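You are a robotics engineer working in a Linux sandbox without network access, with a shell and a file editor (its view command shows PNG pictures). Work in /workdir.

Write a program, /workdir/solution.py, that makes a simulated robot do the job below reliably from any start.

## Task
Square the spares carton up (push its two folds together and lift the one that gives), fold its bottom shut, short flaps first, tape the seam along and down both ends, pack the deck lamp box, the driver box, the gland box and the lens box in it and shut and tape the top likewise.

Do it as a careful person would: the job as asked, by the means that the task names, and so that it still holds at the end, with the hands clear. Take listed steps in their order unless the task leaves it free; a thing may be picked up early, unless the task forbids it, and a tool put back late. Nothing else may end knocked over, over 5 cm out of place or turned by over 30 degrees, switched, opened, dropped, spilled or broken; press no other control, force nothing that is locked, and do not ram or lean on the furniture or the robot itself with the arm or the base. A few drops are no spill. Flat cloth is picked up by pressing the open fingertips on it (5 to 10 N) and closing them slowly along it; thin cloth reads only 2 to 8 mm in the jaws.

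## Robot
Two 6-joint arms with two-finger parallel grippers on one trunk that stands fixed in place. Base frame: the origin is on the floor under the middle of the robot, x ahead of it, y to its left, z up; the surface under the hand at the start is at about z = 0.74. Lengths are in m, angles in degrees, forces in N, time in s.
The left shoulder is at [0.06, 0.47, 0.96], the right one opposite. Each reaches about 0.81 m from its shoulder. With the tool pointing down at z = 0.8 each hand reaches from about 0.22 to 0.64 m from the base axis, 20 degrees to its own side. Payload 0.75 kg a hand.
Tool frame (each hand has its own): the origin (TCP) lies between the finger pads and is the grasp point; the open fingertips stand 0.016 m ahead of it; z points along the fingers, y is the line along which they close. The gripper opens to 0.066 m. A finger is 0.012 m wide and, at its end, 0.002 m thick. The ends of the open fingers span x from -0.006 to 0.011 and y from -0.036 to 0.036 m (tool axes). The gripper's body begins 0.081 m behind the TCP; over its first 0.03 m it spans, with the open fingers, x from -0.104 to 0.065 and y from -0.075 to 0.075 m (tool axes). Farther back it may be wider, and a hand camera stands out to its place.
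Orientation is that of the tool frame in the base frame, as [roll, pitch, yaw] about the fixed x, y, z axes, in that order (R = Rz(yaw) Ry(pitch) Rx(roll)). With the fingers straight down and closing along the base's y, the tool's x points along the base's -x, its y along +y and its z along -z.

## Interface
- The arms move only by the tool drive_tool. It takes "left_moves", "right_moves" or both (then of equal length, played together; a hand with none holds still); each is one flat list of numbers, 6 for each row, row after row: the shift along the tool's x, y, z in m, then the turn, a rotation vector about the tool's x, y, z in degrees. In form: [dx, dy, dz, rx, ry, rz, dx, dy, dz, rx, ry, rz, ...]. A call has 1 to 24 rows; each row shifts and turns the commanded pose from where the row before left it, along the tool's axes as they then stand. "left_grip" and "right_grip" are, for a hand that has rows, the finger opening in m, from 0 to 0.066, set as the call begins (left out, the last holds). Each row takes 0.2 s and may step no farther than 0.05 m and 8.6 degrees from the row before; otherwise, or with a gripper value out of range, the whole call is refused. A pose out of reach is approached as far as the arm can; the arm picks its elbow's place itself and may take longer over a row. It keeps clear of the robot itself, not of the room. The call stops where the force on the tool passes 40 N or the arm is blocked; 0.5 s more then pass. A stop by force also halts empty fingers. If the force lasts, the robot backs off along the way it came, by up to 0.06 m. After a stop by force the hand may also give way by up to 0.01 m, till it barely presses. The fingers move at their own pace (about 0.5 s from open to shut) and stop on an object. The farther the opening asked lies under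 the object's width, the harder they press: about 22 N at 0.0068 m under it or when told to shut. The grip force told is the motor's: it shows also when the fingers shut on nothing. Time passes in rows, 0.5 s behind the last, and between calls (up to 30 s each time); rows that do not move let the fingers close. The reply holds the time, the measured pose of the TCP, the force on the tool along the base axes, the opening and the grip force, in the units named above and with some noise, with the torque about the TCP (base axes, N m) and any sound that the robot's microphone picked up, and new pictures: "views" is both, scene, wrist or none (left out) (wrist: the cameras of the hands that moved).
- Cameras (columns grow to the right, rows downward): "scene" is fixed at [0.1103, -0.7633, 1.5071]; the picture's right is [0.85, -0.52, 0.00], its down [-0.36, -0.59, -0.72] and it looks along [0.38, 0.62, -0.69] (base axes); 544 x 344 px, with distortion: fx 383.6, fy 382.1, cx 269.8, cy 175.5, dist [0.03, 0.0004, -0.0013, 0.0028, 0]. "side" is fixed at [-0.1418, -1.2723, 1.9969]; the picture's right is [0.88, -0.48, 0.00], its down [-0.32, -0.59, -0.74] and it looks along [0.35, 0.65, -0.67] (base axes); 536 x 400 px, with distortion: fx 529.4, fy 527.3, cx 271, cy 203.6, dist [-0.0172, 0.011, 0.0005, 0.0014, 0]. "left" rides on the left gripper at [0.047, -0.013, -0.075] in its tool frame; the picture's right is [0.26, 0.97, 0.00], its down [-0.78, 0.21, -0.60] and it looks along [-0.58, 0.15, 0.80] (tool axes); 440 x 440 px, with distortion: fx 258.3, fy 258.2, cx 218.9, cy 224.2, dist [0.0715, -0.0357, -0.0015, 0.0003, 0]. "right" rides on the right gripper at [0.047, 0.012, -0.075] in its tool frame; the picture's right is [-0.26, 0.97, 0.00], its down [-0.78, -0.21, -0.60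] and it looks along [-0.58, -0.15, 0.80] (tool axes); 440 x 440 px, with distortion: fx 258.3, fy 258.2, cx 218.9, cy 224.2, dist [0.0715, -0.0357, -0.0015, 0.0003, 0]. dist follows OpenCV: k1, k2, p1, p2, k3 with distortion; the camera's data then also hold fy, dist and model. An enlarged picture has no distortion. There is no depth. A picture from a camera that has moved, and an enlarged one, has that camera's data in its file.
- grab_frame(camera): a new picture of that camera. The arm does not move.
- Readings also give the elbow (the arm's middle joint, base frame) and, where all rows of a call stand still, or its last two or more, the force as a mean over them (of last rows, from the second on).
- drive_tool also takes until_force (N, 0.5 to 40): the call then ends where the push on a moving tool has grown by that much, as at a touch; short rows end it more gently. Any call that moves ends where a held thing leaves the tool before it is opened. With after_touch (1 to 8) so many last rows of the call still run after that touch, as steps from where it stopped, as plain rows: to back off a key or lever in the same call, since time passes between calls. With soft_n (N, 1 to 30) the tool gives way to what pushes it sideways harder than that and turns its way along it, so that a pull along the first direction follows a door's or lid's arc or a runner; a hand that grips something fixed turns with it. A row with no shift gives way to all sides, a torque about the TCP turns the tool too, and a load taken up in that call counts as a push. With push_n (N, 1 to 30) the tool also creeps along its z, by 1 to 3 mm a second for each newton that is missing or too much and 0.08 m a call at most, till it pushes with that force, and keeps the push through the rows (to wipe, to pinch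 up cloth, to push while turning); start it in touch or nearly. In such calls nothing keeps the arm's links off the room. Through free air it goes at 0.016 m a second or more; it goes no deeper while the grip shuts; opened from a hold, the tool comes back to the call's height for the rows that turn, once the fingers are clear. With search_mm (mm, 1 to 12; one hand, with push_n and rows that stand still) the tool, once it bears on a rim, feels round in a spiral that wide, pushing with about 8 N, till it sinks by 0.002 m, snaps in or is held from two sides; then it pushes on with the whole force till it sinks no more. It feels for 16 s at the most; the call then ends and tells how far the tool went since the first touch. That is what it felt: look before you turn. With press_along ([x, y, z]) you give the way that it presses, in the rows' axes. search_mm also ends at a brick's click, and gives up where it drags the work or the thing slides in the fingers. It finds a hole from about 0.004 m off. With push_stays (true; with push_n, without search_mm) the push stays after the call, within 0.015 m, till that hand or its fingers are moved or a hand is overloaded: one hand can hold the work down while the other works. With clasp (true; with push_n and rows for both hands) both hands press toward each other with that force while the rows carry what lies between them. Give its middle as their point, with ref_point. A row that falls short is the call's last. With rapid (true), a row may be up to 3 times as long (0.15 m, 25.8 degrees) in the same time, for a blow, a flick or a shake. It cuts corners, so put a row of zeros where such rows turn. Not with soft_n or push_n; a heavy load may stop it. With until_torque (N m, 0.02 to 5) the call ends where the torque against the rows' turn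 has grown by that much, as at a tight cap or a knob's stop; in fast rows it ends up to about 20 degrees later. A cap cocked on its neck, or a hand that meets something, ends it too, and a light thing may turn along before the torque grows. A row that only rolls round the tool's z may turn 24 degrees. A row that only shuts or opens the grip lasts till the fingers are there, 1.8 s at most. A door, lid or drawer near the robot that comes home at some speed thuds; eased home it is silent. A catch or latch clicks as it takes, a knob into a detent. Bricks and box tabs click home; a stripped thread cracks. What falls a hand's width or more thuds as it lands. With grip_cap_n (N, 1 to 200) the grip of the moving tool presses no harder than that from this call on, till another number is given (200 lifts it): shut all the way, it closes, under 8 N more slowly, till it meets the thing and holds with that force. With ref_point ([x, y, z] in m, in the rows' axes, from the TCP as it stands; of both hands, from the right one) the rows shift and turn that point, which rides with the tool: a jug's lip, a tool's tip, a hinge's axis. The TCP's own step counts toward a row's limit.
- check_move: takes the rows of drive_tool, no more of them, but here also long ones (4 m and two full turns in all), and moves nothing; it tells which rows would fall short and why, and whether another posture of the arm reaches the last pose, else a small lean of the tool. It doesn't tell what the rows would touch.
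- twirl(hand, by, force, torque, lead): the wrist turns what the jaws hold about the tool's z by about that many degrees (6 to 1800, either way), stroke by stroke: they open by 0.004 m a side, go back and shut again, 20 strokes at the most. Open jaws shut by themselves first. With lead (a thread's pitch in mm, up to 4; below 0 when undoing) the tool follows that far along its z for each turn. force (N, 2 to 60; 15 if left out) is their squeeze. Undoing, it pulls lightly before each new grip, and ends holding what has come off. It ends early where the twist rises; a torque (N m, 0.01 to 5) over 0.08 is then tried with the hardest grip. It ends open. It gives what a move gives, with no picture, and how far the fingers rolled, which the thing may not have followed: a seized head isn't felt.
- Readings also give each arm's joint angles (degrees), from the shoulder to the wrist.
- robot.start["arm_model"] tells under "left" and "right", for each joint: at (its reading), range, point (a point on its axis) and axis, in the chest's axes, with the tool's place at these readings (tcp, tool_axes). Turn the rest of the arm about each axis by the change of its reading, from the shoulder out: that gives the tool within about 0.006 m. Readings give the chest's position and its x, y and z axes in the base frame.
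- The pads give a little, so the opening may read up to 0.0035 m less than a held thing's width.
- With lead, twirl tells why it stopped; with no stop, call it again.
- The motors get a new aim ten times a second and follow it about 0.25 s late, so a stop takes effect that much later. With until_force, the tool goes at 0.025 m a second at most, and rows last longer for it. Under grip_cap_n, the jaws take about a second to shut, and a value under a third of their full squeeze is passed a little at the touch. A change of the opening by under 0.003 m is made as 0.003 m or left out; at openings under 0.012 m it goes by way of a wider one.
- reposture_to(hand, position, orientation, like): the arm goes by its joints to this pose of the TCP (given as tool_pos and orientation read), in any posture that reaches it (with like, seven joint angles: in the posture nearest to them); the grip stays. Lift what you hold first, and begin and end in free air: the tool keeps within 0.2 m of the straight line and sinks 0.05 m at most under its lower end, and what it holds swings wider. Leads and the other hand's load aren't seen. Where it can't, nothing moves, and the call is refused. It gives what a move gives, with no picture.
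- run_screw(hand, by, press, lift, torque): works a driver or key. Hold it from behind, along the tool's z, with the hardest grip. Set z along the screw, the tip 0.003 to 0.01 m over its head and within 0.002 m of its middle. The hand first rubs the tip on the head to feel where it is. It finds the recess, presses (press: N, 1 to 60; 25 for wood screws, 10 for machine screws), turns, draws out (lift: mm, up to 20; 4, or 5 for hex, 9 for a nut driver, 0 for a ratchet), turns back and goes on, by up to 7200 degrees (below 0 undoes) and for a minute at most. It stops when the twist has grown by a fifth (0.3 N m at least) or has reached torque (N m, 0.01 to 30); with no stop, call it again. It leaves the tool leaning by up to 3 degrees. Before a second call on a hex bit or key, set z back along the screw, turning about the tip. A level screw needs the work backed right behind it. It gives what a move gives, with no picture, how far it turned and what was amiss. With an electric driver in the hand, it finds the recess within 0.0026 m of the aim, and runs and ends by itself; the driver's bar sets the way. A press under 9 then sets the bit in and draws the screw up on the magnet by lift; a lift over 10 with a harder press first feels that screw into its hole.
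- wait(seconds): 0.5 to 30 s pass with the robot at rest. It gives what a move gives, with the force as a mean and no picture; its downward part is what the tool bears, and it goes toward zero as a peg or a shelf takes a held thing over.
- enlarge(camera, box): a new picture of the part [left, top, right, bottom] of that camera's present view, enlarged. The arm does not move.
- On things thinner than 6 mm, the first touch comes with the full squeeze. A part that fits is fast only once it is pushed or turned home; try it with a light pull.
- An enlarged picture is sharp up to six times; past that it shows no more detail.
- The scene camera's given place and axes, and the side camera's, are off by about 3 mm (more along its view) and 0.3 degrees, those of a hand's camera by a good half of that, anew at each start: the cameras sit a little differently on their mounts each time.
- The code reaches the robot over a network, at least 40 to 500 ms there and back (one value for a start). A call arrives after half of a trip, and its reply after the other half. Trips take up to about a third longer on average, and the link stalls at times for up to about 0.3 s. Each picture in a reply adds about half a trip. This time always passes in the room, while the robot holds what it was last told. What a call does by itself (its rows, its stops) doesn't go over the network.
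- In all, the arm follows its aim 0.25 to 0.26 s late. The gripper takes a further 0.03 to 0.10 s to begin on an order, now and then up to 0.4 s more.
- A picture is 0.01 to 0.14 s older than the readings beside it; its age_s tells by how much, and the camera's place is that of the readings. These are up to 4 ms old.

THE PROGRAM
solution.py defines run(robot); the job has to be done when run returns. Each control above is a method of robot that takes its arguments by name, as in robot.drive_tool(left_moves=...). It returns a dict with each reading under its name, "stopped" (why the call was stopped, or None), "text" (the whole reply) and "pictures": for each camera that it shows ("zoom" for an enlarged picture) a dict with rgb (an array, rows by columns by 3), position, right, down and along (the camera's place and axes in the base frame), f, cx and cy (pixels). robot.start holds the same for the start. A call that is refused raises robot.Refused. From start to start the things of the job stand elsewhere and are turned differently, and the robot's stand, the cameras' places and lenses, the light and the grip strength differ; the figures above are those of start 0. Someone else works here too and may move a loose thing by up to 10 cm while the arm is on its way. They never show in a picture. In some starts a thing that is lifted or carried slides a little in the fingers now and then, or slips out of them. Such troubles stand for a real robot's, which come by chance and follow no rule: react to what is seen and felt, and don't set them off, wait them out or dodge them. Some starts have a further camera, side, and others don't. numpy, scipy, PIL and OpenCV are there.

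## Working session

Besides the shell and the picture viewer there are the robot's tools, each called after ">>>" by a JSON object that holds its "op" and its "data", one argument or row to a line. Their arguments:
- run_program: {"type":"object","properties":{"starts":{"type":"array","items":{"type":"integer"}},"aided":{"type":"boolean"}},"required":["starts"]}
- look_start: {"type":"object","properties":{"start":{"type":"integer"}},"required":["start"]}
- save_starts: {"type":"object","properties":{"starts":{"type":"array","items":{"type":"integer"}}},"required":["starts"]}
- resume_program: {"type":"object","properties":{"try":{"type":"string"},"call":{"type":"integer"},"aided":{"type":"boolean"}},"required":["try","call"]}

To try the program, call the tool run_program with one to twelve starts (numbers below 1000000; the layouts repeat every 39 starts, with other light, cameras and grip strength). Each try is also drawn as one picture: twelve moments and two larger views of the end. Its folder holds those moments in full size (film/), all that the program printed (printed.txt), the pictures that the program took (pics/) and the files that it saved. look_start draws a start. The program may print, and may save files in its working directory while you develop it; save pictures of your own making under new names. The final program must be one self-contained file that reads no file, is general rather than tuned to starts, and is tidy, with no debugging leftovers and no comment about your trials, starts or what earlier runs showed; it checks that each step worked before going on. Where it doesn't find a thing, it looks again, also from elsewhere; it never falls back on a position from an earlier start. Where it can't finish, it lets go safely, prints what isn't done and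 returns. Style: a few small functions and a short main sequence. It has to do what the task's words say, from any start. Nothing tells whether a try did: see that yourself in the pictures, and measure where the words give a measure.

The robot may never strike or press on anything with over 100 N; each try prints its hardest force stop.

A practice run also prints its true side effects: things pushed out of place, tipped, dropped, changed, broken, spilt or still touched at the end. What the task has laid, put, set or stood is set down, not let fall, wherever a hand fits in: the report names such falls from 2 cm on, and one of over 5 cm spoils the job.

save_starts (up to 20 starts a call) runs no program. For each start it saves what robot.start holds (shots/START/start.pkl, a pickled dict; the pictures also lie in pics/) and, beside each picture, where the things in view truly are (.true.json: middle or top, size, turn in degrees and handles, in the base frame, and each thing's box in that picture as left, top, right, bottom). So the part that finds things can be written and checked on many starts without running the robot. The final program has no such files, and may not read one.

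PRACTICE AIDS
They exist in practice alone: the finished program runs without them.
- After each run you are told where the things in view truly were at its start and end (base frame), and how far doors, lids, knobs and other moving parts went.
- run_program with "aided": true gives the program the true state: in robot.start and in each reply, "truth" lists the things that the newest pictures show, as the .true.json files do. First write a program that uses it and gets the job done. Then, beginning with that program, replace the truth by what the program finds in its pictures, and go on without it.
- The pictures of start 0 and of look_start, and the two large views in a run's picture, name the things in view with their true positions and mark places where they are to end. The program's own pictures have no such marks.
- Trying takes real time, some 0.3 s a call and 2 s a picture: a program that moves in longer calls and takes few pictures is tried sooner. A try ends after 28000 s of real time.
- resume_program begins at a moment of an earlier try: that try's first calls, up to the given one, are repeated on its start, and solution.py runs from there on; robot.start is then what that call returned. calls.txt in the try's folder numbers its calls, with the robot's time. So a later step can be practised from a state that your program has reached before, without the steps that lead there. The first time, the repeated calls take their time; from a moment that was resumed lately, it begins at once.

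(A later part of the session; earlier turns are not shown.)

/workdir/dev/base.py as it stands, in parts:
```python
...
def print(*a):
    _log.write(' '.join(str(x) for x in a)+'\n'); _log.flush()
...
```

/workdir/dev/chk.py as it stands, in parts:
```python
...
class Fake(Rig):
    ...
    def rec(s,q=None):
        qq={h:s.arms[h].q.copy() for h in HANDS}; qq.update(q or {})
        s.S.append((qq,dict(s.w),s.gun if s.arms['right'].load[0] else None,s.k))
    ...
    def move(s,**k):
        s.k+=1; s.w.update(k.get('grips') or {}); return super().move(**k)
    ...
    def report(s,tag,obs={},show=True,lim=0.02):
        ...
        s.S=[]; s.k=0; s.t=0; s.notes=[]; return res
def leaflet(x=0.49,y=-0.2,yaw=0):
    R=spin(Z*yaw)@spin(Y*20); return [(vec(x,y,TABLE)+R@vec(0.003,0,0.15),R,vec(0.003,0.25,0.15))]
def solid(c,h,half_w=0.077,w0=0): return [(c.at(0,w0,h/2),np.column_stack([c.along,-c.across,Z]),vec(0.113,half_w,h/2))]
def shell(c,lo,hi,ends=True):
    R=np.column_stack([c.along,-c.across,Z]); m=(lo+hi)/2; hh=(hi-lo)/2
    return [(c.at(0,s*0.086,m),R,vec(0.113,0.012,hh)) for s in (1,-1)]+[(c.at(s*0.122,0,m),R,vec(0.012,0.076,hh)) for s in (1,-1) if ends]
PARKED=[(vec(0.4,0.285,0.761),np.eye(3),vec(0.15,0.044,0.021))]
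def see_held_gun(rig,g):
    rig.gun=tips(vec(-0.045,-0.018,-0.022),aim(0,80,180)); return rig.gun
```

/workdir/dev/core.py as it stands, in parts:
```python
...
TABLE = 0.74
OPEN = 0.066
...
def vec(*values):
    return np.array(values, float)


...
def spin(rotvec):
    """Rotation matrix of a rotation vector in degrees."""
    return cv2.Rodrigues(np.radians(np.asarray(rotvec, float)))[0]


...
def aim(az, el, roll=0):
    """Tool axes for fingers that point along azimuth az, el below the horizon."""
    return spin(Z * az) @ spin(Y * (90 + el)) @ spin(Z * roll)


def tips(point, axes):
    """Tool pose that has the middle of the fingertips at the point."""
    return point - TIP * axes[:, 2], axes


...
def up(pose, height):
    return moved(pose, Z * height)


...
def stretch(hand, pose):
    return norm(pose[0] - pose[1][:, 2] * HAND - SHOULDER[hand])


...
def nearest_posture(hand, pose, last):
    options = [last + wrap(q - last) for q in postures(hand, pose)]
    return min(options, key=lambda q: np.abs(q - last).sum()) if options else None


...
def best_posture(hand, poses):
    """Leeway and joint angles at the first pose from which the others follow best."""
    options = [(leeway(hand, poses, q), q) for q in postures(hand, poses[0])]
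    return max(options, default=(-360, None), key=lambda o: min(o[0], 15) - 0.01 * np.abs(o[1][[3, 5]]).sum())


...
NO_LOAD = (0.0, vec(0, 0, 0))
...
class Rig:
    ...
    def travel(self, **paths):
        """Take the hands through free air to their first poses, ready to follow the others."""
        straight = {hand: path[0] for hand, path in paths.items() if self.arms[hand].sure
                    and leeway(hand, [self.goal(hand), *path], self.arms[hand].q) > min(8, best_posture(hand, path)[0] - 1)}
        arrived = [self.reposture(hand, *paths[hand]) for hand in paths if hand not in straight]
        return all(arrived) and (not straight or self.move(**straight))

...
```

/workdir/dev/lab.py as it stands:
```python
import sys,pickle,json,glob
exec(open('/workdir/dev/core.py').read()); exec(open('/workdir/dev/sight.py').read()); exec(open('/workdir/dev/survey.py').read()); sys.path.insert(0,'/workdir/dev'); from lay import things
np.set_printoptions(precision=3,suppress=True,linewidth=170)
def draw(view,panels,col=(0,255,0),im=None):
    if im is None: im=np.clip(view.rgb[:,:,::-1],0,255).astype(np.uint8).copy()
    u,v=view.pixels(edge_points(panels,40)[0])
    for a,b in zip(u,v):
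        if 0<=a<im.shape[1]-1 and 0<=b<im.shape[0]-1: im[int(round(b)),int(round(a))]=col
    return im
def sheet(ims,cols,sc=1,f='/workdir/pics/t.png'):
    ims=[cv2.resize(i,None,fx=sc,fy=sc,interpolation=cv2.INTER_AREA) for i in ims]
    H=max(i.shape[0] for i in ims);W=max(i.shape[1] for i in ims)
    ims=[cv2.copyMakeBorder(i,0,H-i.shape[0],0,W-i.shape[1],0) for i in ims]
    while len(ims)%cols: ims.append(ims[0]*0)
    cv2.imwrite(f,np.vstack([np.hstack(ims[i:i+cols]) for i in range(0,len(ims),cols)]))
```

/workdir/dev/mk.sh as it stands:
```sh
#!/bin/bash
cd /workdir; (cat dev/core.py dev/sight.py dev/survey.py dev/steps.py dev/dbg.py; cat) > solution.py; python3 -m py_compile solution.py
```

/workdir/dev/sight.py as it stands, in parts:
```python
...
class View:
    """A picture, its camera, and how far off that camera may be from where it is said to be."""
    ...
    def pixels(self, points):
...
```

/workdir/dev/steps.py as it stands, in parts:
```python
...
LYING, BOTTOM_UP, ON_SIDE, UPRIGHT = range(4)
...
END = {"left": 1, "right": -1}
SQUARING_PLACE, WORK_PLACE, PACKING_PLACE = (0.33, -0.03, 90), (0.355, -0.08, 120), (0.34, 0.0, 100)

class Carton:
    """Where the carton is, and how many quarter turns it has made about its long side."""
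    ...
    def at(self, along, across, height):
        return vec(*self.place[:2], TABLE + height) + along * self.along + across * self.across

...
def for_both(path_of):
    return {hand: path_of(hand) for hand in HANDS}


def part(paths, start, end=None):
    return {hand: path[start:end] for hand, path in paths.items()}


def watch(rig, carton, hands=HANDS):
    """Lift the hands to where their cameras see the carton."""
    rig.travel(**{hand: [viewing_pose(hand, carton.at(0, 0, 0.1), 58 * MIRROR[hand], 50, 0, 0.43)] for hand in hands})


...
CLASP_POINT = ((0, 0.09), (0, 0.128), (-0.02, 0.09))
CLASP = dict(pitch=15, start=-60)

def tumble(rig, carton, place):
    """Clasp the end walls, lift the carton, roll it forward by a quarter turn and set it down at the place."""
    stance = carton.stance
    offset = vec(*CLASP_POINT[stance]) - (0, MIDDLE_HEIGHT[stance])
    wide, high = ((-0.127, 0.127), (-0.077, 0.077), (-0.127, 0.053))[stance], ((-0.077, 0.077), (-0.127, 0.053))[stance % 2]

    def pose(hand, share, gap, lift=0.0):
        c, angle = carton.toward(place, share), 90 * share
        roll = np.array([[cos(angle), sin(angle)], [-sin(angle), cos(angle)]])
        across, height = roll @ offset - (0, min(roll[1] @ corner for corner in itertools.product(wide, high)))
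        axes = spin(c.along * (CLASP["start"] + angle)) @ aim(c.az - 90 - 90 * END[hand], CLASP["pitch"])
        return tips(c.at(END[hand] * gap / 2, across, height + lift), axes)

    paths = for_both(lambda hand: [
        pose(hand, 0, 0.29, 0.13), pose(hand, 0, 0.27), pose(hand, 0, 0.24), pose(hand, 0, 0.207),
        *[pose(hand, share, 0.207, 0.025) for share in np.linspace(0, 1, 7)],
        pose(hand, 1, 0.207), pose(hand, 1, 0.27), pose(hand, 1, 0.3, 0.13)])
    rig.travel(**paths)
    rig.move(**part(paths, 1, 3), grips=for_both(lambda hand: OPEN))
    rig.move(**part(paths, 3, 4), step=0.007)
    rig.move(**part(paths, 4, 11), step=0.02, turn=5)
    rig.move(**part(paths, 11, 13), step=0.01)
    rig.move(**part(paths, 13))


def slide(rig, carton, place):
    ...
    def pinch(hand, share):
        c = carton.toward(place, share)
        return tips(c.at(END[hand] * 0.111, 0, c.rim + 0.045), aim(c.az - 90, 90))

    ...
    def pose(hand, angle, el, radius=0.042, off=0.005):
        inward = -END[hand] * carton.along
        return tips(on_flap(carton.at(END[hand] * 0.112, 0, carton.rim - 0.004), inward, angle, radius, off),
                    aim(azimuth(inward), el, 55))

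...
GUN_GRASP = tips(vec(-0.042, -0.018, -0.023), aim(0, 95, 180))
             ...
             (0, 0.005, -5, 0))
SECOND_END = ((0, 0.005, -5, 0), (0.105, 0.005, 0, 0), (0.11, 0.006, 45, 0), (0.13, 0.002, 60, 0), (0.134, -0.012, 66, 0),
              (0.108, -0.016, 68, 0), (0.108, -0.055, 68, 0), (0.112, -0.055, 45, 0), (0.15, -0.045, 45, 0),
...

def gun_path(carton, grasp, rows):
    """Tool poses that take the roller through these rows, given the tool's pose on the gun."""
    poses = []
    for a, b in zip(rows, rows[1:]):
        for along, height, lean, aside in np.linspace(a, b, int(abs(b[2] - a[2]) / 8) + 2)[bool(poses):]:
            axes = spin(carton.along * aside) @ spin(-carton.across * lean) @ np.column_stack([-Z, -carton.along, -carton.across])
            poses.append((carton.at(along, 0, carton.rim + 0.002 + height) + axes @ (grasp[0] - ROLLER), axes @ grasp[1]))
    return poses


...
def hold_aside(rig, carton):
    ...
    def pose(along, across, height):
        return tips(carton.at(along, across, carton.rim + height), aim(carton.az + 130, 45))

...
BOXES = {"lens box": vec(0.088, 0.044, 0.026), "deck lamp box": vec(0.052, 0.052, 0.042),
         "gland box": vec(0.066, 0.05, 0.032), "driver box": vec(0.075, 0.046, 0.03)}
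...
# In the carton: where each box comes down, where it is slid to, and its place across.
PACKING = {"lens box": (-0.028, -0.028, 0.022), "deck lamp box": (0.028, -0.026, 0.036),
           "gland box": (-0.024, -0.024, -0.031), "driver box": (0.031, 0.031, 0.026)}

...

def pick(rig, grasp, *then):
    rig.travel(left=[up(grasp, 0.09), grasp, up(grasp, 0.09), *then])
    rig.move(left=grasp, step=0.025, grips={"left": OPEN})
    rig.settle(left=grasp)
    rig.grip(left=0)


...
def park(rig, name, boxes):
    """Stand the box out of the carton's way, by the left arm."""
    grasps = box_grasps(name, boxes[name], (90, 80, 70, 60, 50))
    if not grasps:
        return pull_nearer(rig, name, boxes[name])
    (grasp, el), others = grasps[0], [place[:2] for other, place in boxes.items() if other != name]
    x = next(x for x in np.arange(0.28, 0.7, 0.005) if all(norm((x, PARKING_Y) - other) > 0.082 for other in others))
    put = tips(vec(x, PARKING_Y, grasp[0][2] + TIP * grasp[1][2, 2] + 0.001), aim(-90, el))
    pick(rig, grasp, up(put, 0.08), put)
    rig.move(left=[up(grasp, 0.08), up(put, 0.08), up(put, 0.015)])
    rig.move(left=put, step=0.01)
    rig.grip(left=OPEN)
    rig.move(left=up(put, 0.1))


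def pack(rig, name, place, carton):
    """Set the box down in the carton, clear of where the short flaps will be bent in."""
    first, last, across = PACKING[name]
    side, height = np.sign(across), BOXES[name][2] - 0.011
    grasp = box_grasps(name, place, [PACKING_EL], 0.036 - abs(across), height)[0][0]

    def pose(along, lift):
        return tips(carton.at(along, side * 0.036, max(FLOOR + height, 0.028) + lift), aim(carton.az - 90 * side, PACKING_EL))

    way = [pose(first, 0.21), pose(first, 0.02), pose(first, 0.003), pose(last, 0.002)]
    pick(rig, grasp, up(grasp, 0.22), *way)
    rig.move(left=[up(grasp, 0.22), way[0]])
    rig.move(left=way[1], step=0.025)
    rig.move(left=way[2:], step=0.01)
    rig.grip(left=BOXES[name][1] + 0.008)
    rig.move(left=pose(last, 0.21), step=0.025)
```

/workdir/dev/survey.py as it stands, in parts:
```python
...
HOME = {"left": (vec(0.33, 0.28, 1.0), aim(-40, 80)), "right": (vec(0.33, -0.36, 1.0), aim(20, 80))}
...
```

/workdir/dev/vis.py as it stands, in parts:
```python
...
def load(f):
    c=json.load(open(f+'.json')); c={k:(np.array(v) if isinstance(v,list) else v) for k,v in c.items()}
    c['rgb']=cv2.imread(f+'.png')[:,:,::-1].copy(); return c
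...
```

View /workdir/pics/t.png

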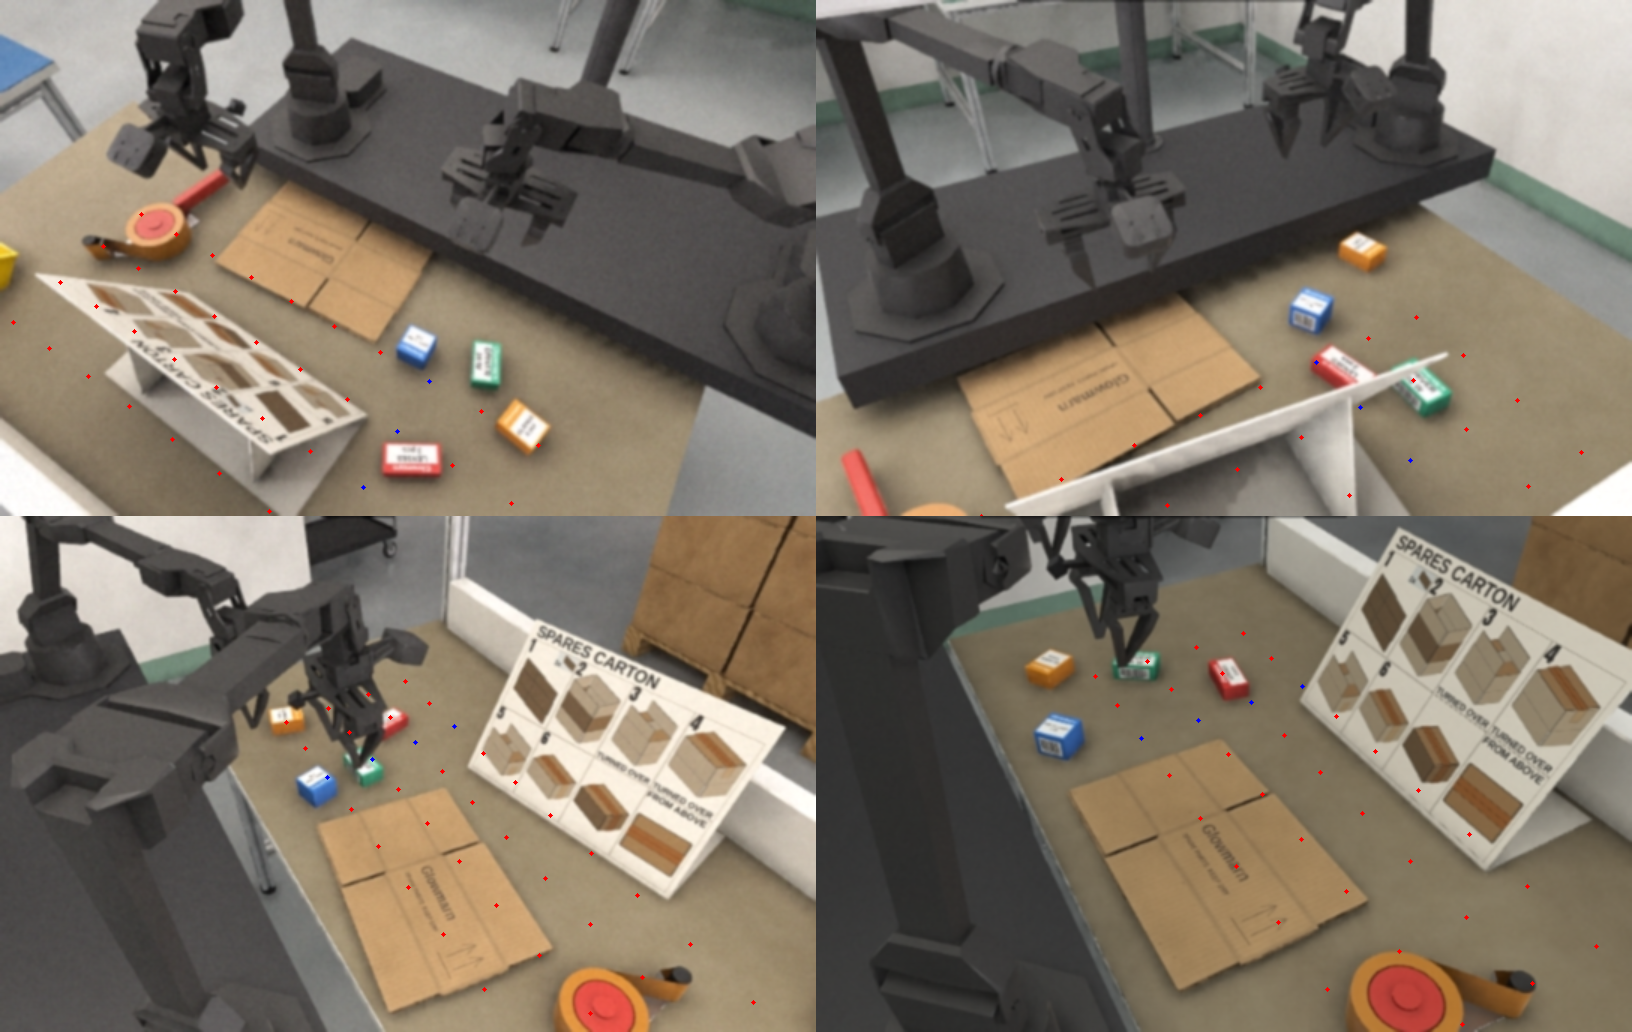

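```bash
cd /workdir; cat > /tmp/l.py <<'E'
exec(open('/workdir/dev/lab.py').read())
def model(p):
    x,y,yaw,W,H,lean=p; R=spin(Z*yaw)@spin(Y*lean); c=vec(x,y,TABLE+0.003)
    return np.array([c+R@vec(0,W/2,0),c+R@vec(0,-W/2,0),c+R@vec(0,W/2,H),c+R@vec(0,-W/2,H)])
for i,pts,fix in ((0,[(468,767-516),(668,899-516),(537,620-516),(785,726-516)],None),(18,[(367,414),(175,288),(262,452),(36,274)],None),(10,[(1300-816,710-516),(1486-816,870-516),(1399-816,528-516)],1),(26,[None,None,(1447-816,354),(1008-816,505)],1)):
    v=View(pickle.load(open(f'/workdir/shots/{i}/start.pkl','rb'))['pictures']['scene'])
    def res(p):
        u,w=v.pixels(model(p)); r=[(u[k]-q[0]/1.5,w[k]-q[1]/1.5) for k,q in enumerate(pts) if q]
        return np.r_[np.ravel(r),(p[3:]-last[3:])*(1000,1000,3) if fix else []]
    r=least_squares(res,vec(0.6,-0.2,0,0.4,0.28,30)); print(i,r.x,r.cost); print(model(r.x))
    if i==0: last=r.x
E
python3 /tmp/l.py
```

```text
0 [ 0.69  -0.325 12.083  0.418  0.301 30.19 ] 0.20715399522073955
[[ 0.646 -0.12   0.743]
 [ 0.734 -0.529  0.743]
 [ 0.794 -0.088  1.003]
 [ 0.882 -0.497  1.003]]
18 [ 0.499 -0.284 -2.461  0.432  0.28  32.12 ] 19.670790047728016
[[ 0.508 -0.068  0.743]
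 [ 0.49  -0.5    0.743]
 [ 0.657 -0.074  0.98 ]
 [ 0.638 -0.506  0.98 ]]
10 [ 0.667 -0.253  0.873  0.417  0.301 30.164] 11.45741732848042
[[ 0.664 -0.044  0.743]
 [ 0.671 -0.461  0.743]
 [ 0.816 -0.042  1.004]
 [ 0.822 -0.459  1.004]]
26 [ 0.465 -0.242 -7.27   0.418  0.301 30.223] 0.054253083749348376
[[ 0.491 -0.035  0.743]
 [ 0.439 -0.449  0.743]
 [ 0.642 -0.054  1.003]
 [ 0.589 -0.468  1.003]]
```

```bash
cd /workdir; python3 - <<'E'
s=open('dev/chk.py').read()
s=s.replace("""def leaflet(x=0.49,y=-0.2,yaw=0):
    R=spin(Z*yaw)@spin(Y*20); return [(vec(x,y,TABLE)+R@vec(0.003,0,0.15),R,vec(0.003,0.25,0.15))]""","""def leaflet(x=0.465,y=-0.242,yaw=-7.3):
    R=spin(Z*yaw)@spin(Y*30); return [(vec(x,y,TABLE)+R@vec(0.02,0,0.15),R,vec(0.02,0.21,0.15))]
def static(b,h,poses,gun=None):
    m,q=best_posture(h,poses)
    if m==-360: return False
    b.gun=gun; b.arms['right'].load=(0.43,np.zeros(3)) if gun else NO_LOAD
    for p in poses: q=nearest_posture(h,p,q); b.rec({h:q})
    return m""")
open('dev/chk.py','w').write(s)
E
cat > /tmp/c2.py <<'E'
exec(open('/workdir/dev/chk.py').read())
b=Fake(); g=see_held_gun(b,0)
b.arms['left'].q=best_posture('left',[HOME['left']])[1]
for st in (UPRIGHT,BOTTOM_UP):
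  for az in (100,110,120):
    for x,y in ((0.33,-0.08),(0.33,-0.12),(0.31,-0.1),(0.35,-0.1),(0.33,-0.05)):
        c=Carton(st,x,y,az); o=''
        for rows in (((-0.14,-0.05,-48,0),(-0.12,-0.05,-48,0)),((0.12,-0.055,66,15),(0.125,-0.055,66,15),(0.125,-0.055,45,15),(0.15,-0.045,45,15),(0.19,0.02,30,15))):
            m=static(b,'right',gun_path(c,g,rows),g)
            if m is False: o+=' | X'; continue
            r=b.report('',{'leaf':leaflet()},show=False)
            o+=' | m%.0f '%m+' '.join('%s %.0f'%(k,v[0]*1e3) for k,v in r.items() if v[0]<0.025 and k[0] not in 'Lla')
        print(st,az,x,y,o)
E
python3 /tmp/c2.py
```

```text
3 100 0.33 -0.08  | X | X
3 100 0.33 -0.12  | X | X
3 100 0.31 -0.1  | X | X
3 100 0.35 -0.1  | m18 r joint 18 | X
3 100 0.33 -0.05  | m17 r joint 17 | X
3 110 0.33 -0.08  | m24 gun-leaf 18 | X
3 110 0.33 -0.12  | m25 gun-leaf 13 | m1 r joint 1 r reach 2 Rhand-platform 11
3 110 0.31 -0.1  | m22 r joint 22 | X
3 110 0.35 -0.1  | m27 gun-leaf -2 | X
3 110 0.33 -0.05  | m24 gun-leaf 21 | X
3 120 0.33 -0.08  | m28 Rtip-leaf 11 gun-leaf -18 | m5 r joint 5 r reach 10 Rtip-platform 6 Rhand-platform 10
3 120 0.33 -0.12  | m26 Rtip-leaf 6 Rhand-leaf 22 gun-leaf -19 | m16 r joint 16 Rtip-platform 6 Rhand-platform 10
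3 120 0.31 -0.1  | m26 gun-leaf -3 | m11 r joint 11 Rtip-platform 6 Rhand-platform 10 gun-platform 17
3 120 0.35 -0.1  | m26 Rtip-leaf -9 Rhand-leaf 7 gun-leaf -20 | m11 r joint 11 Rtip-platform 18 Rhand-platform 11
3 120 0.33 -0.05  | m28 Rtip-leaf 14 gun-leaf -15 | X
1 100 0.33 -0.08  | X | X
1 100 0.33 -0.12  | X | X
1 100 0.31 -0.1  | X | X
1 100 0.35 -0.1  | m18 r joint 18 | X
1 100 0.33 -0.05  | m17 r joint 17 | X
1 110 0.33 -0.08  | m23  | X
1 110 0.33 -0.12  | m24  | X
1 110 0.31 -0.1  | m21 r joint 21 | X
1 110 0.35 -0.1  | m27  | X
1 110 0.33 -0.05  | m23  | X
1 120 0.33 -0.08  | m28 gun-leaf 19 | X
1 120 0.33 -0.12  | m26 gun-leaf 15 | m22 r joint 22
1 120 0.31 -0.1  | m25  | m17 r joint 17 r reach 8
1 120 0.35 -0.1  | m26 gun-leaf -0 | m17 r joint 17 r reach 7
1 120 0.33 -0.05  | m28 gun-leaf 22 | X
```

```bash
cd /workdir; python3 - <<'E'
s=open('dev/steps.py').read()
a=s.index('SECOND_END = '); b=s.index('def gun_path')
s=s[:a]+'''SECOND_END = ((0, 0.005, -5, 0), (0.105, 0.005, 0, 0), (0.11, 0.006, 45, 0), (0.13, 0.002, 60, 0), (0.134, -0.012, 66, 5),
              (0.108, -0.016, 67, 6), (0.108, -0.053, 67, 15), (0.112, -0.053, 45, 12), (0.15, -0.04, 40, 8),
              (0.195, 0.02, 25, 0))


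'''+s[b:]
s=s.replace("aim(c.az - 90, 90))","spin(c.across * END[hand] * 12) @ aim(c.az - 90, 90))")
open('dev/steps.py','w').write(s)
E
cat > /tmp/c1.py <<'E'
exec(open('/workdir/dev/chk.py').read())
b=Fake(); O={'leaf':leaflet(),'boxes':PARKED}
def do(tag,f,*a,**obs):
    try: f(b,*a)
    except Failed as e: print(tag,'FAILED',e,'k',b.k)
    b.notes=[]; b.report(tag,{**O,**obs},show=tag!='watch',lim=0.012)
def shut(B):
    do('short',fold_short_flaps,B); do('watch',watch,B)
    do('long',fold_long_flaps,B); do('watch',watch,B)
    b.gun=GUN_GRASP
    do('tape',tape_seam,B,(vec(0.35,-0.66,0.769),spin(Z*15))); b.arms['right'].load=NO_LOAD; do('watch',watch,B)
for W in ((0.335,-0.1,118),(0.33,-0.11,116),(0.34,-0.09,120)):
  print(W)
  for st,P in ((BOTTOM_UP,SQUARING_PLACE),(UPRIGHT,PACKING_PLACE)):
    B=Carton(st,*P); do('watch',watch,B); do('slide',slide,B,W); B=Carton(st,*W); do('watch',watch,B); shut(B)
E
time python3 /tmp/c1.py
```

```text
(0.335, -0.1, 118)
slide FAILED a place is out of the left arm's reach k 4
slide      t6 
short      t17 
long       t15 
tape       t95 r joint -3@17; Rtip-table 5@2; arms 3@15; gun-table -48@20
slide FAILED a place is out of the left arm's reach k 6
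slide      t10 
short      t17 
long       t15 
tape       t94 r joint 10@15; Rtip-table 5@2; Rhand-platform 10@15; arms 3@15; gun-table -48@20; gun-leaf -19@12
(0.33, -0.11, 116)
slide FAILED a place is out of the left arm's reach k 4
slide      t6 
short      t17 
long       t15 
tape       t95 Rtip-table 5@2; arms 3@15; gun-table -48@20
slide FAILED a place is out of the left arm's reach k 6
slide      t10 l reach 8@4
short      t17 
long       t15 
tape       t93 r joint 10@15; Rtip-table 5@2; Rhand-platform 10@15; arms 3@15; gun-table -48@20; gun-leaf -12@11
(0.34, -0.09, 120)
slide FAILED a place is out of the left arm's reach k 4
slide      t6 
short      t17 
long       t15 
tape       t95 Rtip-table 5@2; arms 3@15; gun-table -48@20; gun-leaf 4@11
slide      t11 l reach 0@6
short      t17 
long       t15 
tape       t94 r joint 11@15; Rtip-table 5@2; Rhand-platform 10@15; arms 3@15; gun-table -48@20; gun-leaf -20@11
real	0m25.645s
user	0m25.747s
sys	0m0.057s
```

```bash
cd /workdir; sed -i 's/spin(c.across \* END\[hand\] \* 12)/spin(-c.across * END[hand] * 12)/; s/return tips(c.at(END\[hand\] \* 0.111, 0, c.rim + 0.045)/return tips(c.at(END[hand] * 0.121, 0, c.rim + 0.044)/' dev/steps.py
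cat > /tmp/c2.py <<'E'
exec(open('/workdir/dev/chk.py').read())
b=Fake(); g=see_held_gun(b,0)
for st in (BOTTOM_UP,UPRIGHT):
  c=Carton(st,0.335,-0.1,118)
  for hz,el,s in ((130,45,0.04),(130,55,0.04),(115,45,0.04),(145,45,0.04)):
    hold=tips(c.at(s,0.058,c.rim),aim(c.az+hz,el)); m,q=best_posture('left',[hold])
    if q is None: print(hz,el,'no'); continue
    b.arms['left'].q=q; b.w['left']=0; o='%d %d %d str %.3f'%(st,hz,el,stretch('left',hold))
    for row in ((0.04,0.011,-5,0),(0.105,0.011,0,0),(0.11,0.011,45,0),(0.126,-0.012,66,5),(0.15,-0.04,45,8),(0.2,0,45,0),(0.19,0.02,45,0),(0.17,0.04,50,0),(0.22,-0.03,35,8),(0.21,-0.01,35,0)):
        m=static(b,'right',gun_path(c,g,(row,row)),g)
        if m is False: o+=' | X'; continue
        r=b.report('',{'leaf':leaflet()},show=False)
        o+=' | %.0f r%.0f'%(r['arms'][0]*1e3,r['r reach'][0]*1e3)
    print(o)
E
python3 /tmp/c2.py
```

```text
1 130 45 str 0.528 | 25 r249 | 23 r196 | 23 r78 | 21 r25 | 10 r38 | 38 r2 | 42 r6 | 32 r8 | X | 46 r20
1 130 55 str 0.545 | 19 r249 | 7 r196 | 12 r78 | 21 r25 | 5 r38 | 27 r2 | 32 r6 | 31 r8 | X | 36 r20
1 115 45 str 0.566 | 25 r249 | 27 r196 | 39 r78 | 42 r25 | 31 r38 | 49 r2 | 54 r6 | 52 r8 | X | 58 r20
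1 145 45 str 0.495 | 22 r249 | 18 r196 | 5 r78 | 5 r25 | 4 r38 | 33 r2 | 26 r6 | 14 r8 | X | 31 r20
3 130 45 str 0.518 | 25 r283 | 23 r226 | 23 r94 | 21 r31 | 10 r50 | 48 r15 | 45 r21 | 32 r25 | 30 r13 | 46 r35
3 130 55 str 0.532 | 19 r283 | 7 r226 | 12 r94 | 21 r31 | 5 r50 | 40 r15 | 35 r21 | 31 r25 | 25 r13 | 42 r35
3 115 45 str 0.556 | 25 r283 | 27 r226 | 39 r94 | 42 r31 | 31 r50 | 45 r15 | 49 r21 | 49 r25 | 20 r13 | 55 r35
3 145 45 str 0.484 | 22 r283 | 18 r226 | 5 r94 | 5 r31 | 4 r50 | 41 r15 | 26 r21 | 14 r25 | 23 r13 | 31 r35
```

```bash
cd /workdir; python3 - <<'E'
s=open('dev/steps.py').read()
s=s.replace("(0.15, -0.04, 40, 8),\n              (0.195, 0.02, 25, 0))","(0.15, -0.04, 42, 8),\n              (0.205, -0.005, 36, 0))").replace("aim(carton.az + 130, 45)","aim(carton.az + 118, 45)")
s=s.replace("(0.355, -0.08, 120)","(0.335, -0.1, 118)")
open('dev/steps.py','w').write(s)
E
cat > /tmp/c2.py <<'E'
exec(open('/workdir/dev/chk.py').read())
O={'leaf':leaflet(),'boxes':PARKED}
for st,P,Q in ((0,SQUARING_PLACE,SQUARING_PLACE),(1,WORK_PLACE,(0.36,-0.05,100)),(2,(0.36,-0.05,100),PACKING_PLACE)):
  for pitch in (15,22,30):
    for start in (-75,-60,-45,-30,-15):
        b=Fake(); CLASP.update(pitch=pitch,start=start); c=Carton(st,*P); watch(b,c); b.report('',show=False)
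        try: tumble(b,c,Q); watch(b,Carton(st+1,*Q))
        except Failed as e: print('FAILED',e,b.k)
        b.notes=[]; b.report('%d p%d s%d'%(st,pitch,start),O,lim=0.025)
E
python3 /tmp/c2.py
```

```text
0 p15 s-75 t25 l joint 22@3; Lhand-table 17@3; Lhand-platform 17@3; Lhand-boxes 13@4; r joint 18@3; Rhand-table 17@4; Rhand-platform 17@4
0 p15 s-60 t26 Lhand-boxes 16@3; r joint 23@3
0 p15 s-45 t25 Lhand-boxes 14@3; r joint 25@7
0 p15 s-30 t26 Lhand-boxes 14@3; r joint 21@7
0 p15 s-15 t26 l joint 23@6; Lhand-boxes 15@3; r joint 17@7
0 p22 s-75 t24 l joint 23@3; Lhand-table 20@3; Lhand-platform 17@4; Lhand-boxes 19@3; r joint 18@3; Rhand-table 20@4; Rhand-platform 17@4
0 p22 s-60 t24 Lhand-boxes 20@3
0 p22 s-45 t24 Lhand-boxes 20@3; r joint 24@7
0 p22 s-30 t24 l joint 25@7; Lhand-boxes 22@3; r joint 18@7
0 p22 s-15 t24 l joint 20@7; r joint 14@7
0 p30 s-75 t26 l joint 24@3; Lhand-table 24@3; Lhand-platform -1@3; Lhand-boxes 25@3; r joint 17@3; Rhand-table 24@4; Rhand-platform -1@4
0 p30 s-60 t24 Lhand-boxes 25@3
0 p30 s-45 t24 r joint 21@7
0 p30 s-30 t24 l joint 21@7; r joint 15@7
0 p30 s-15 t25 l joint 15@7; r joint 9@7; Rhand-leaf 18@6
1 p15 s-75 t26 l joint 24@1; Lhand-platform -16@3; r joint 11@2; Rhand-leaf 13@3
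1 p15 s-60 t26 l joint 24@1; Ltip-platform 24@3; Lhand-platform -14@3; r joint 12@2; Rhand-leaf 11@6
1 p15 s-45 t26 l joint 24@1; Ltip-table 22@6; Lhand-table 23@6; Lhand-platform -11@3; Lhand-boxes 17@6; r joint 12@2; Rtip-table 22@6; Rhand-table 23@6; Rhand-leaf -6@6
1 p15 s-30 t26 l joint 24@1; Ltip-table 16@6; Lhand-table 12@6; Lhand-platform 2@3; Lhand-boxes 8@6; r joint 11@2; Rtip-table 16@6; Rhand-table 12@6; Rhand-leaf -19@6; Rarm-leaf 13@6
1 p15 s-15 t27 l joint 22@6; Ltip-table 15@6; Ltip-platform 24@3; Lhand-table 4@6; Lhand-platform 14@3; Lhand-boxes 0@6; r joint 17@6; Rtip-table 15@6; Rhand-table 4@6; Rhand-leaf -20@6; Rarm-leaf 1@6
1 p22 s-75 t26 l joint 24@1; Lhand-platform -20@3; r joint 17@2; Rhand-leaf 20@6
1 p22 s-60 t26 l joint 24@1; Ltip-platform 24@3; Lhand-platform -14@3; r joint 19@2; Rhand-leaf 11@6
1 p22 s-45 t26 l joint 24@1; Lhand-platform -6@3; r joint 14@7; Rhand-leaf -9@6; Rarm-leaf 24@6
1 p22 s-30 t26 l joint 24@1; Ltip-table 19@6; Lhand-table 18@6; Lhand-platform 11@3; Lhand-boxes 19@6; r joint 9@7; Rtip-table 19@6; Rhand-table 18@6; Rhand-leaf -20@6; Rarm-leaf 5@6
1 p22 s-15 t26 l joint 21@6; Ltip-table 17@6; Ltip-platform 23@3; Lhand-table 7@6; Lhand-platform 20@3; Lhand-boxes 6@6; r joint 15@6; Rtip-table 17@6; Rhand-table 7@6; Rhand-leaf -20@6; Rarm-leaf -11@6
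1 p30 s-75 t26 l joint 24@1; Lhand-platform -21@3; r joint 24@1
1 p30 s-60 t26 l joint 24@1; Ltip-platform 24@3; Lhand-platform -11@3; r joint 20@7; Rhand-leaf 13@6
1 p30 s-45 t26 l joint 24@1; Lhand-platform 3@4; r joint 12@7; Rhand-leaf -11@6; Rarm-leaf 24@6
1 p30 s-30 t26 l joint 24@1; Ltip-table 23@6; Lhand-table 25@6; Lhand-platform 17@3; r joint 5@7; Rtip-table 23@6; Rhand-table 25@6; Rhand-leaf -20@6; Rarm-leaf -1@6
1 p30 s-15 t26 l joint 20@6; Ltip-table 18@6; Lhand-table 11@6; Lhand-boxes 13@6; r joint 13@6; Rtip-table 18@6; Rhand-table 11@6; Rhand-leaf -20@5; Rarm-leaf -20@6
2 p15 s-75 t26 l joint 21@3; Lhand-table 17@3; Lhand-platform -7@3; Lhand-boxes -9@6; Larm-platform 16@3; r joint 22@3; Rhand-table 17@3
2 p15 s-60 t26 l joint 25@1; Lhand-platform 9@3; Lhand-boxes -10@6; r joint 23@6; Rhand-leaf 21@6
2 p15 s-45 t26 l joint 25@1; Ltip-table 18@6; Lhand-table 19@6; Lhand-boxes -17@6; r joint 20@7; Rtip-table 18@6; Rhand-table 19@6; Rhand-leaf 5@6
2 p15 s-30 t26 l joint 25@1; Ltip-table 12@6; Lhand-table 8@6; Lhand-boxes -17@6; r joint 16@7; Rtip-table 12@6; Rhand-table 8@6; Rhand-leaf -15@6; Rarm-leaf 23@6
2 p15 s-15 t26 l joint 22@6; Ltip-table 11@6; Lhand-table 0@6; Lhand-boxes -14@6; r joint 13@7; Rtip-table 11@6; Rhand-table 0@6; Rhand-leaf -20@6; Rarm-leaf 11@6
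2 p22 s-75 t26 l joint 23@3; Lhand-table 20@4; Lhand-platform -12@3; Lhand-boxes -1@6; Larm-platform 16@4; r joint 23@3; Rhand-table 20@3
2 p22 s-60 t26 l joint 25@1; Lhand-platform 9@3; Lhand-boxes -1@6; r joint 25@6; Rhand-leaf 22@6
2 p22 s-45 t26 l joint 25@1; Ltip-table 22@6; Lhand-table 25@6; Lhand-boxes -9@6; r joint 19@7; Rtip-table 22@6; Rhand-table 25@6; Rhand-leaf 2@6
2 p22 s-30 t26 l joint 25@1; Ltip-table 15@6; Lhand-table 14@6; Lhand-boxes -18@6; r joint 14@7; Rtip-table 15@6; Rhand-table 14@6; Rhand-leaf -20@6; Rarm-leaf 15@6
2 p22 s-15 t25 l joint 23@6; Ltip-table 13@6; Lhand-table 3@6; Lhand-boxes -15@6; r joint 9@7; Rtip-table 13@6; Rhand-table 3@6; Rhand-leaf -20@6; Rarm-leaf -1@6
2 p30 s-75 t25 l joint 25@1; Lhand-table 24@4; Lhand-platform -11@3; Lhand-boxes 14@6; Larm-platform 22@4; r joint 24@3; Rhand-table 24@3
2 p30 s-60 t26 l joint 25@1; Lhand-platform 11@3; Lhand-boxes 9@6; r joint 25@7; Rhand-leaf 24@6
2 p30 s-45 t26 l joint 25@1; Lhand-platform 17@3; Lhand-boxes -1@6; r joint 17@7; Rhand-leaf 0@6
2 p30 s-30 t26 l joint 25@1; Ltip-table 19@6; Lhand-table 21@6; Lhand-boxes -15@6; r joint 10@7; Rtip-table 19@6; Rhand-table 21@6; Rhand-leaf -20@6; Rarm-leaf 9@6
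2 p30 s-15 t25 l joint 21@7; Ltip-table 14@6; Lhand-table 7@6; Lhand-boxes -13@6; r joint 9@3; Rtip-table 14@6; Rhand-table 7@6; Rhand-leaf -20@6; Rarm-leaf -13@6
```

```bash
cd /workdir; python3 - <<'E'
s=open('dev/steps.py').read()
s=s.replace("""        axes = spin(c.along * (CLASP["start"] + angle)) @ aim(c.az - 90 - 90 * END[hand], CLASP["pitch"])
        return tips(c.at(END[hand] * gap / 2, across, height + lift), axes)
""","""        axes = aim(CLASP["az"], CLASP["el"]) if hand == "left" else spin(c.along * (angle + CLASP["start"])) @ aim(c.az, CLASP["pitch"])
        return tips(c.at(END[hand] * gap / 2, across, height + lift), axes)
""")
s=s.replace("rig.move(**part(paths, 1, 3), grips=for_both(lambda hand: OPEN))\n    rig.move(**part(paths, 3, 4), step=0.007)",'rig.move(**part(paths, 1, 3), grips={"left": 0, "right": OPEN})\n    rig.move(**part(paths, 3, 4), step=0.007)')
s=s.replace("CLASP = dict(pitch=15, start=-60)","CLASP = dict(pitch=24, start=-68, az=-88, el=36)")
open('dev/steps.py','w').write(s)
E
cat > /tmp/c2.py <<'E'
exec(open('/workdir/dev/chk.py').read())
O={'leaf':leaflet(),'boxes':PARKED}
for st,P,Q in ((0,SQUARING_PLACE,SQUARING_PLACE),(1,WORK_PLACE,(0.36,-0.05,100)),(2,(0.36,-0.05,100),PACKING_PLACE)):
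  for az,el in ((-88,30),(-88,36),(-80,36),(-88,45)):
        b=Fake(); CLASP.update(az=az,el=el); c=Carton(st,*P); watch(b,c); b.report('',show=False)
        try: tumble(b,c,Q); watch(b,Carton(st+1,*Q))
        except Failed as e: print('FAILED',e,b.k)
        b.report('%d p%d s%d'%(st,az,el),O,lim=0.025)
E
python3 /tmp/c2.py
```

```text
0 p-88 s30 t24 l joint 25@3; r joint 22@3; Rhand-platform 17@3 jump r k1 [ -26.   14.   52.  -55. -160.  -43.] jump r k8 [ 37. -16. -23. 113. 171. -89.]
0 p-88 s36 t24 r joint 22@3; Rhand-platform 17@3 jump r k1 [ -26.   14.   52.  -55. -160.  -43.] jump r k8 [ 37. -16. -23. 113. 171. -89.]
0 p-80 s36 t24 r joint 22@3; Rhand-platform 17@3 jump r k1 [ -26.   14.   52.  -55. -160.  -43.] jump r k8 [ 37. -16. -23. 113. 171. -89.]
0 p-88 s45 t23 r joint 22@3; Rhand-platform 17@3 jump r k1 [ -26.   14.   52.  -55. -160.  -43.] jump r k8 [ 37. -16. -23. 113. 171. -89.]
1 p-88 s30 t25 l joint 24@1; r joint 20@1; Rhand-leaf 16@6 jump r k1 [ -38.   37.   10. -104. -187.   -4.] jump r k8 [ 35. -33. -10. 119. 182. -89.]
1 p-88 s36 t25 l joint 24@1; r joint 20@1; Rhand-leaf 16@6 jump r k1 [ -38.   37.   10. -104. -187.   -4.] jump r k8 [ 35. -33. -10. 119. 182. -89.]
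1 p-80 s36 t25 l joint 24@1; r joint 20@1; Rhand-leaf 16@6 jump r k1 [ -38.   37.   10. -104. -187.   -4.] jump r k8 [ 35. -33. -10. 119. 182. -89.]
1 p-88 s45 t25 l joint 24@1; r joint 20@1; Rhand-leaf 16@6 jump r k1 [ -38.   37.   10. -104. -187.   -4.] jump r k8 [ 35. -33. -10. 119. 182. -89.]
2 p-88 s30 t24 l joint 19@6; Lhand-boxes 20@6 jump r k1 [ -33.   20.   42.  -79. -169.  -25.] jump r k8 [ 36. -29. -14. 116. 176. -82.]
2 p-88 s36 t24 l joint 25@1 jump r k1 [ -33.   20.   42.  -79. -169.  -25.] jump r k8 [ 36. -29. -14. 116. 176. -82.]
2 p-80 s36 t24 l joint 21@6 jump r k1 [ -33.   20.   42.  -79. -169.  -25.] jump r k8 [ 36. -29. -14. 116. 176. -82.]
2 p-88 s45 t23 l joint 25@1 jump r k1 [ -33.   20.   42.  -79. -169.  -25.] jump r k8 [ 36. -29. -14. 116. 176. -82.]
```

```bash
cd /workdir; python3 - <<'E'
s=open('dev/steps.py').read()
s=s.replace("""aim(CLASP["az"], CLASP["el"]) if hand == "left" else spin(c.along * (angle + CLASP["start"])) @ aim(c.az, CLASP["pitch"])""","""aim(-88, 36) if hand == "left" else spin(c.along * (angle - 68)) @ aim(c.az, 24)""")
s=s.replace("CLASP = dict(pitch=24, start=-68, az=-88, el=36)\n","")
s=s.replace("(0.34, 0.0, 100)","(0.335, 0.035, 100)")
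s=s.replace("""{"lens box": (-0.028, -0.028, 0.022), "deck lamp box": (0.028, -0.026, 0.036),
           "gland box": (-0.024, -0.024, -0.031), "driver box": (0.031, 0.031, 0.026)}""","""{"lens box": (0.028, 0.028, 0.022), "deck lamp box": (-0.028, 0.026, 0.036),
           "gland box": (0.026, 0.026, -0.031), "driver box": (-0.031, -0.031, 0.026)}""")
s=s.replace("""def pick(rig, grasp, *then):
    rig.travel(left=[up(grasp, 0.09), grasp, up(grasp, 0.09), *then])""","""def pick(rig, grasp, height, *then):
    rig.travel(left=[up(grasp, height), grasp, up(grasp, height), *then])""")
s=s.replace("pick(rig, grasp, up(put, 0.08), put)","pick(rig, grasp, 0.09, up(put, 0.08), put)").replace("pick(rig, grasp, up(grasp, 0.22), *way)","pick(rig, grasp, 0.2, *way)").replace("[up(grasp, 0.22), way[0]]","[up(grasp, 0.2), way[0]]").replace("pose(first, 0.21)","pose(first, 0.19)").replace("pose(last, 0.21)","pose(last, 0.18)")
open('dev/steps.py','w').write(s)
E
cat > /tmp/c1.py <<'E'
exec(open('/workdir/dev/chk.py').read())
b=Fake(); O={'leaf':leaflet(),'boxes':PARKED}
def do(tag,f,*a,**obs):
    try: f(b,*a)
    except Failed as e: print(tag,'FAILED',e,'k',b.k)
    b.report(tag,{**O,**obs})
B=Carton(BOTTOM_UP,*SQUARING_PLACE); do('watch',watch,B,c=solid(B,0.254))
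do('slide',slide,B,WORK_PLACE); B=Carton(BOTTOM_UP,*WORK_PLACE); do('watch',watch,B,c=solid(B,0.254))
def shut(B):
    do('short',fold_short_flaps,B,c=shell(B,0,B.rim+0.076,False)); do('watch',watch,B,c=solid(B,B.rim+0.076))
    do('long',fold_long_flaps,B,c=solid(B,B.rim)); do('watch',watch,B,c=solid(B,B.rim+0.054))
    b.gun=GUN_GRASP
    do('tape',tape_seam,B,(vec(0.44,-0.6,0.769),spin(Z*15)),c=solid(B,B.rim+0.002)); do('watch',watch,B,c=solid(B,B.rim))
shut(B)
do('tumble',tumble,B,(0.355,-0.03,100)); C=Carton(ON_SIDE,0.355,-0.03,100); do('watch',watch,C,c=solid(C,0.154,0.09,-0.037))
do('tumble',tumble,C,PACKING_PLACE); D=Carton(UPRIGHT,*PACKING_PLACE); do('watch',watch,D,c=solid(D,0.18))
b.travel(right=[HOME['right']]); O={}
for n,x in zip(BOXES,(0.28,0.56,0.45,0.53)): do('pack',pack,n,vec(x,0.285,90),D,wall=shell(D,0,0.103),flap=shell(D,0.103,0.179))
do('watch',watch,D,c=solid(D,0.18))
do('slide',slide,D,WORK_PLACE); D=Carton(UPRIGHT,*WORK_PLACE); do('watch',watch,D,c=solid(D,0.18))
shut(D)
E
time python3 /tmp/c1.py
```

```text
watch      t2 
slide      t11 
watch      t3 
short      t17 Lhand-c 3@3; Rhand-c 3@3
watch      t3 
long       t15 Ltip-c 5@3; Rtip-c 6@3
watch      t4 
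tape       t97 Ltip-c -20@14; Lhand-c 12@14; r joint -3@17; r reach 18@15; Rtip-table 5@22; arms 14@15; gun-table -48@20; gun-leaf 14@11; gun-c -21@15 jump r k1 [-66.  38.   1. -11. -42. 161.]
watch      t6  jump r k1 [  66.  -33.    3.   10.   33. -161.]
tumble     t20  jump r k1 [ -38.   37.   10. -104. -187.   -4.]
watch      t6  jump r k1 [ 35. -30. -12. 118. 180. -87.]
tumble     t18  jump r k1 [ -31.   18.   44.  -76. -166.  -29.]
watch      t6  jump r k1 [ 35. -25. -17. 114. 173. -80.]
pack       t20 Ltip-table 10@3; Lhand-wall 5@7; Lhand-flap -3@7; Larm-flap 19@7
pack       t19 Lhand-wall 10@6; Lhand-flap 5@6
pack       t19 Ltip-table 16@2; Lhand-wall 5@6; Lhand-flap -2@6
pack       t20 Ltip-table 14@2; Lhand-wall 3@6; Lhand-flap -3@6; Larm-flap 15@6
watch      t3 
slide      t12 
watch      t3 
short      t17 Lhand-c 3@3; Rhand-c 3@3
watch      t3 
long       t15 Ltip-c 5@3; Rtip-c 6@3
watch      t4 
tape       t95 l joint 18@14; Ltip-c -20@14; Lhand-c 12@14; r joint 10@15; Rtip-table 5@22; Rhand-platform 10@15; arms 14@15; gun-table -48@20; gun-c -21@15 jump r k1 [-66.  38.   1. -11. -42. 161.]
watch      t6  jump r k1 [  66.  -33.    3.   10.   33. -161.]
real	0m14.415s
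user	0m14.391s
sys	0m0.040s
```

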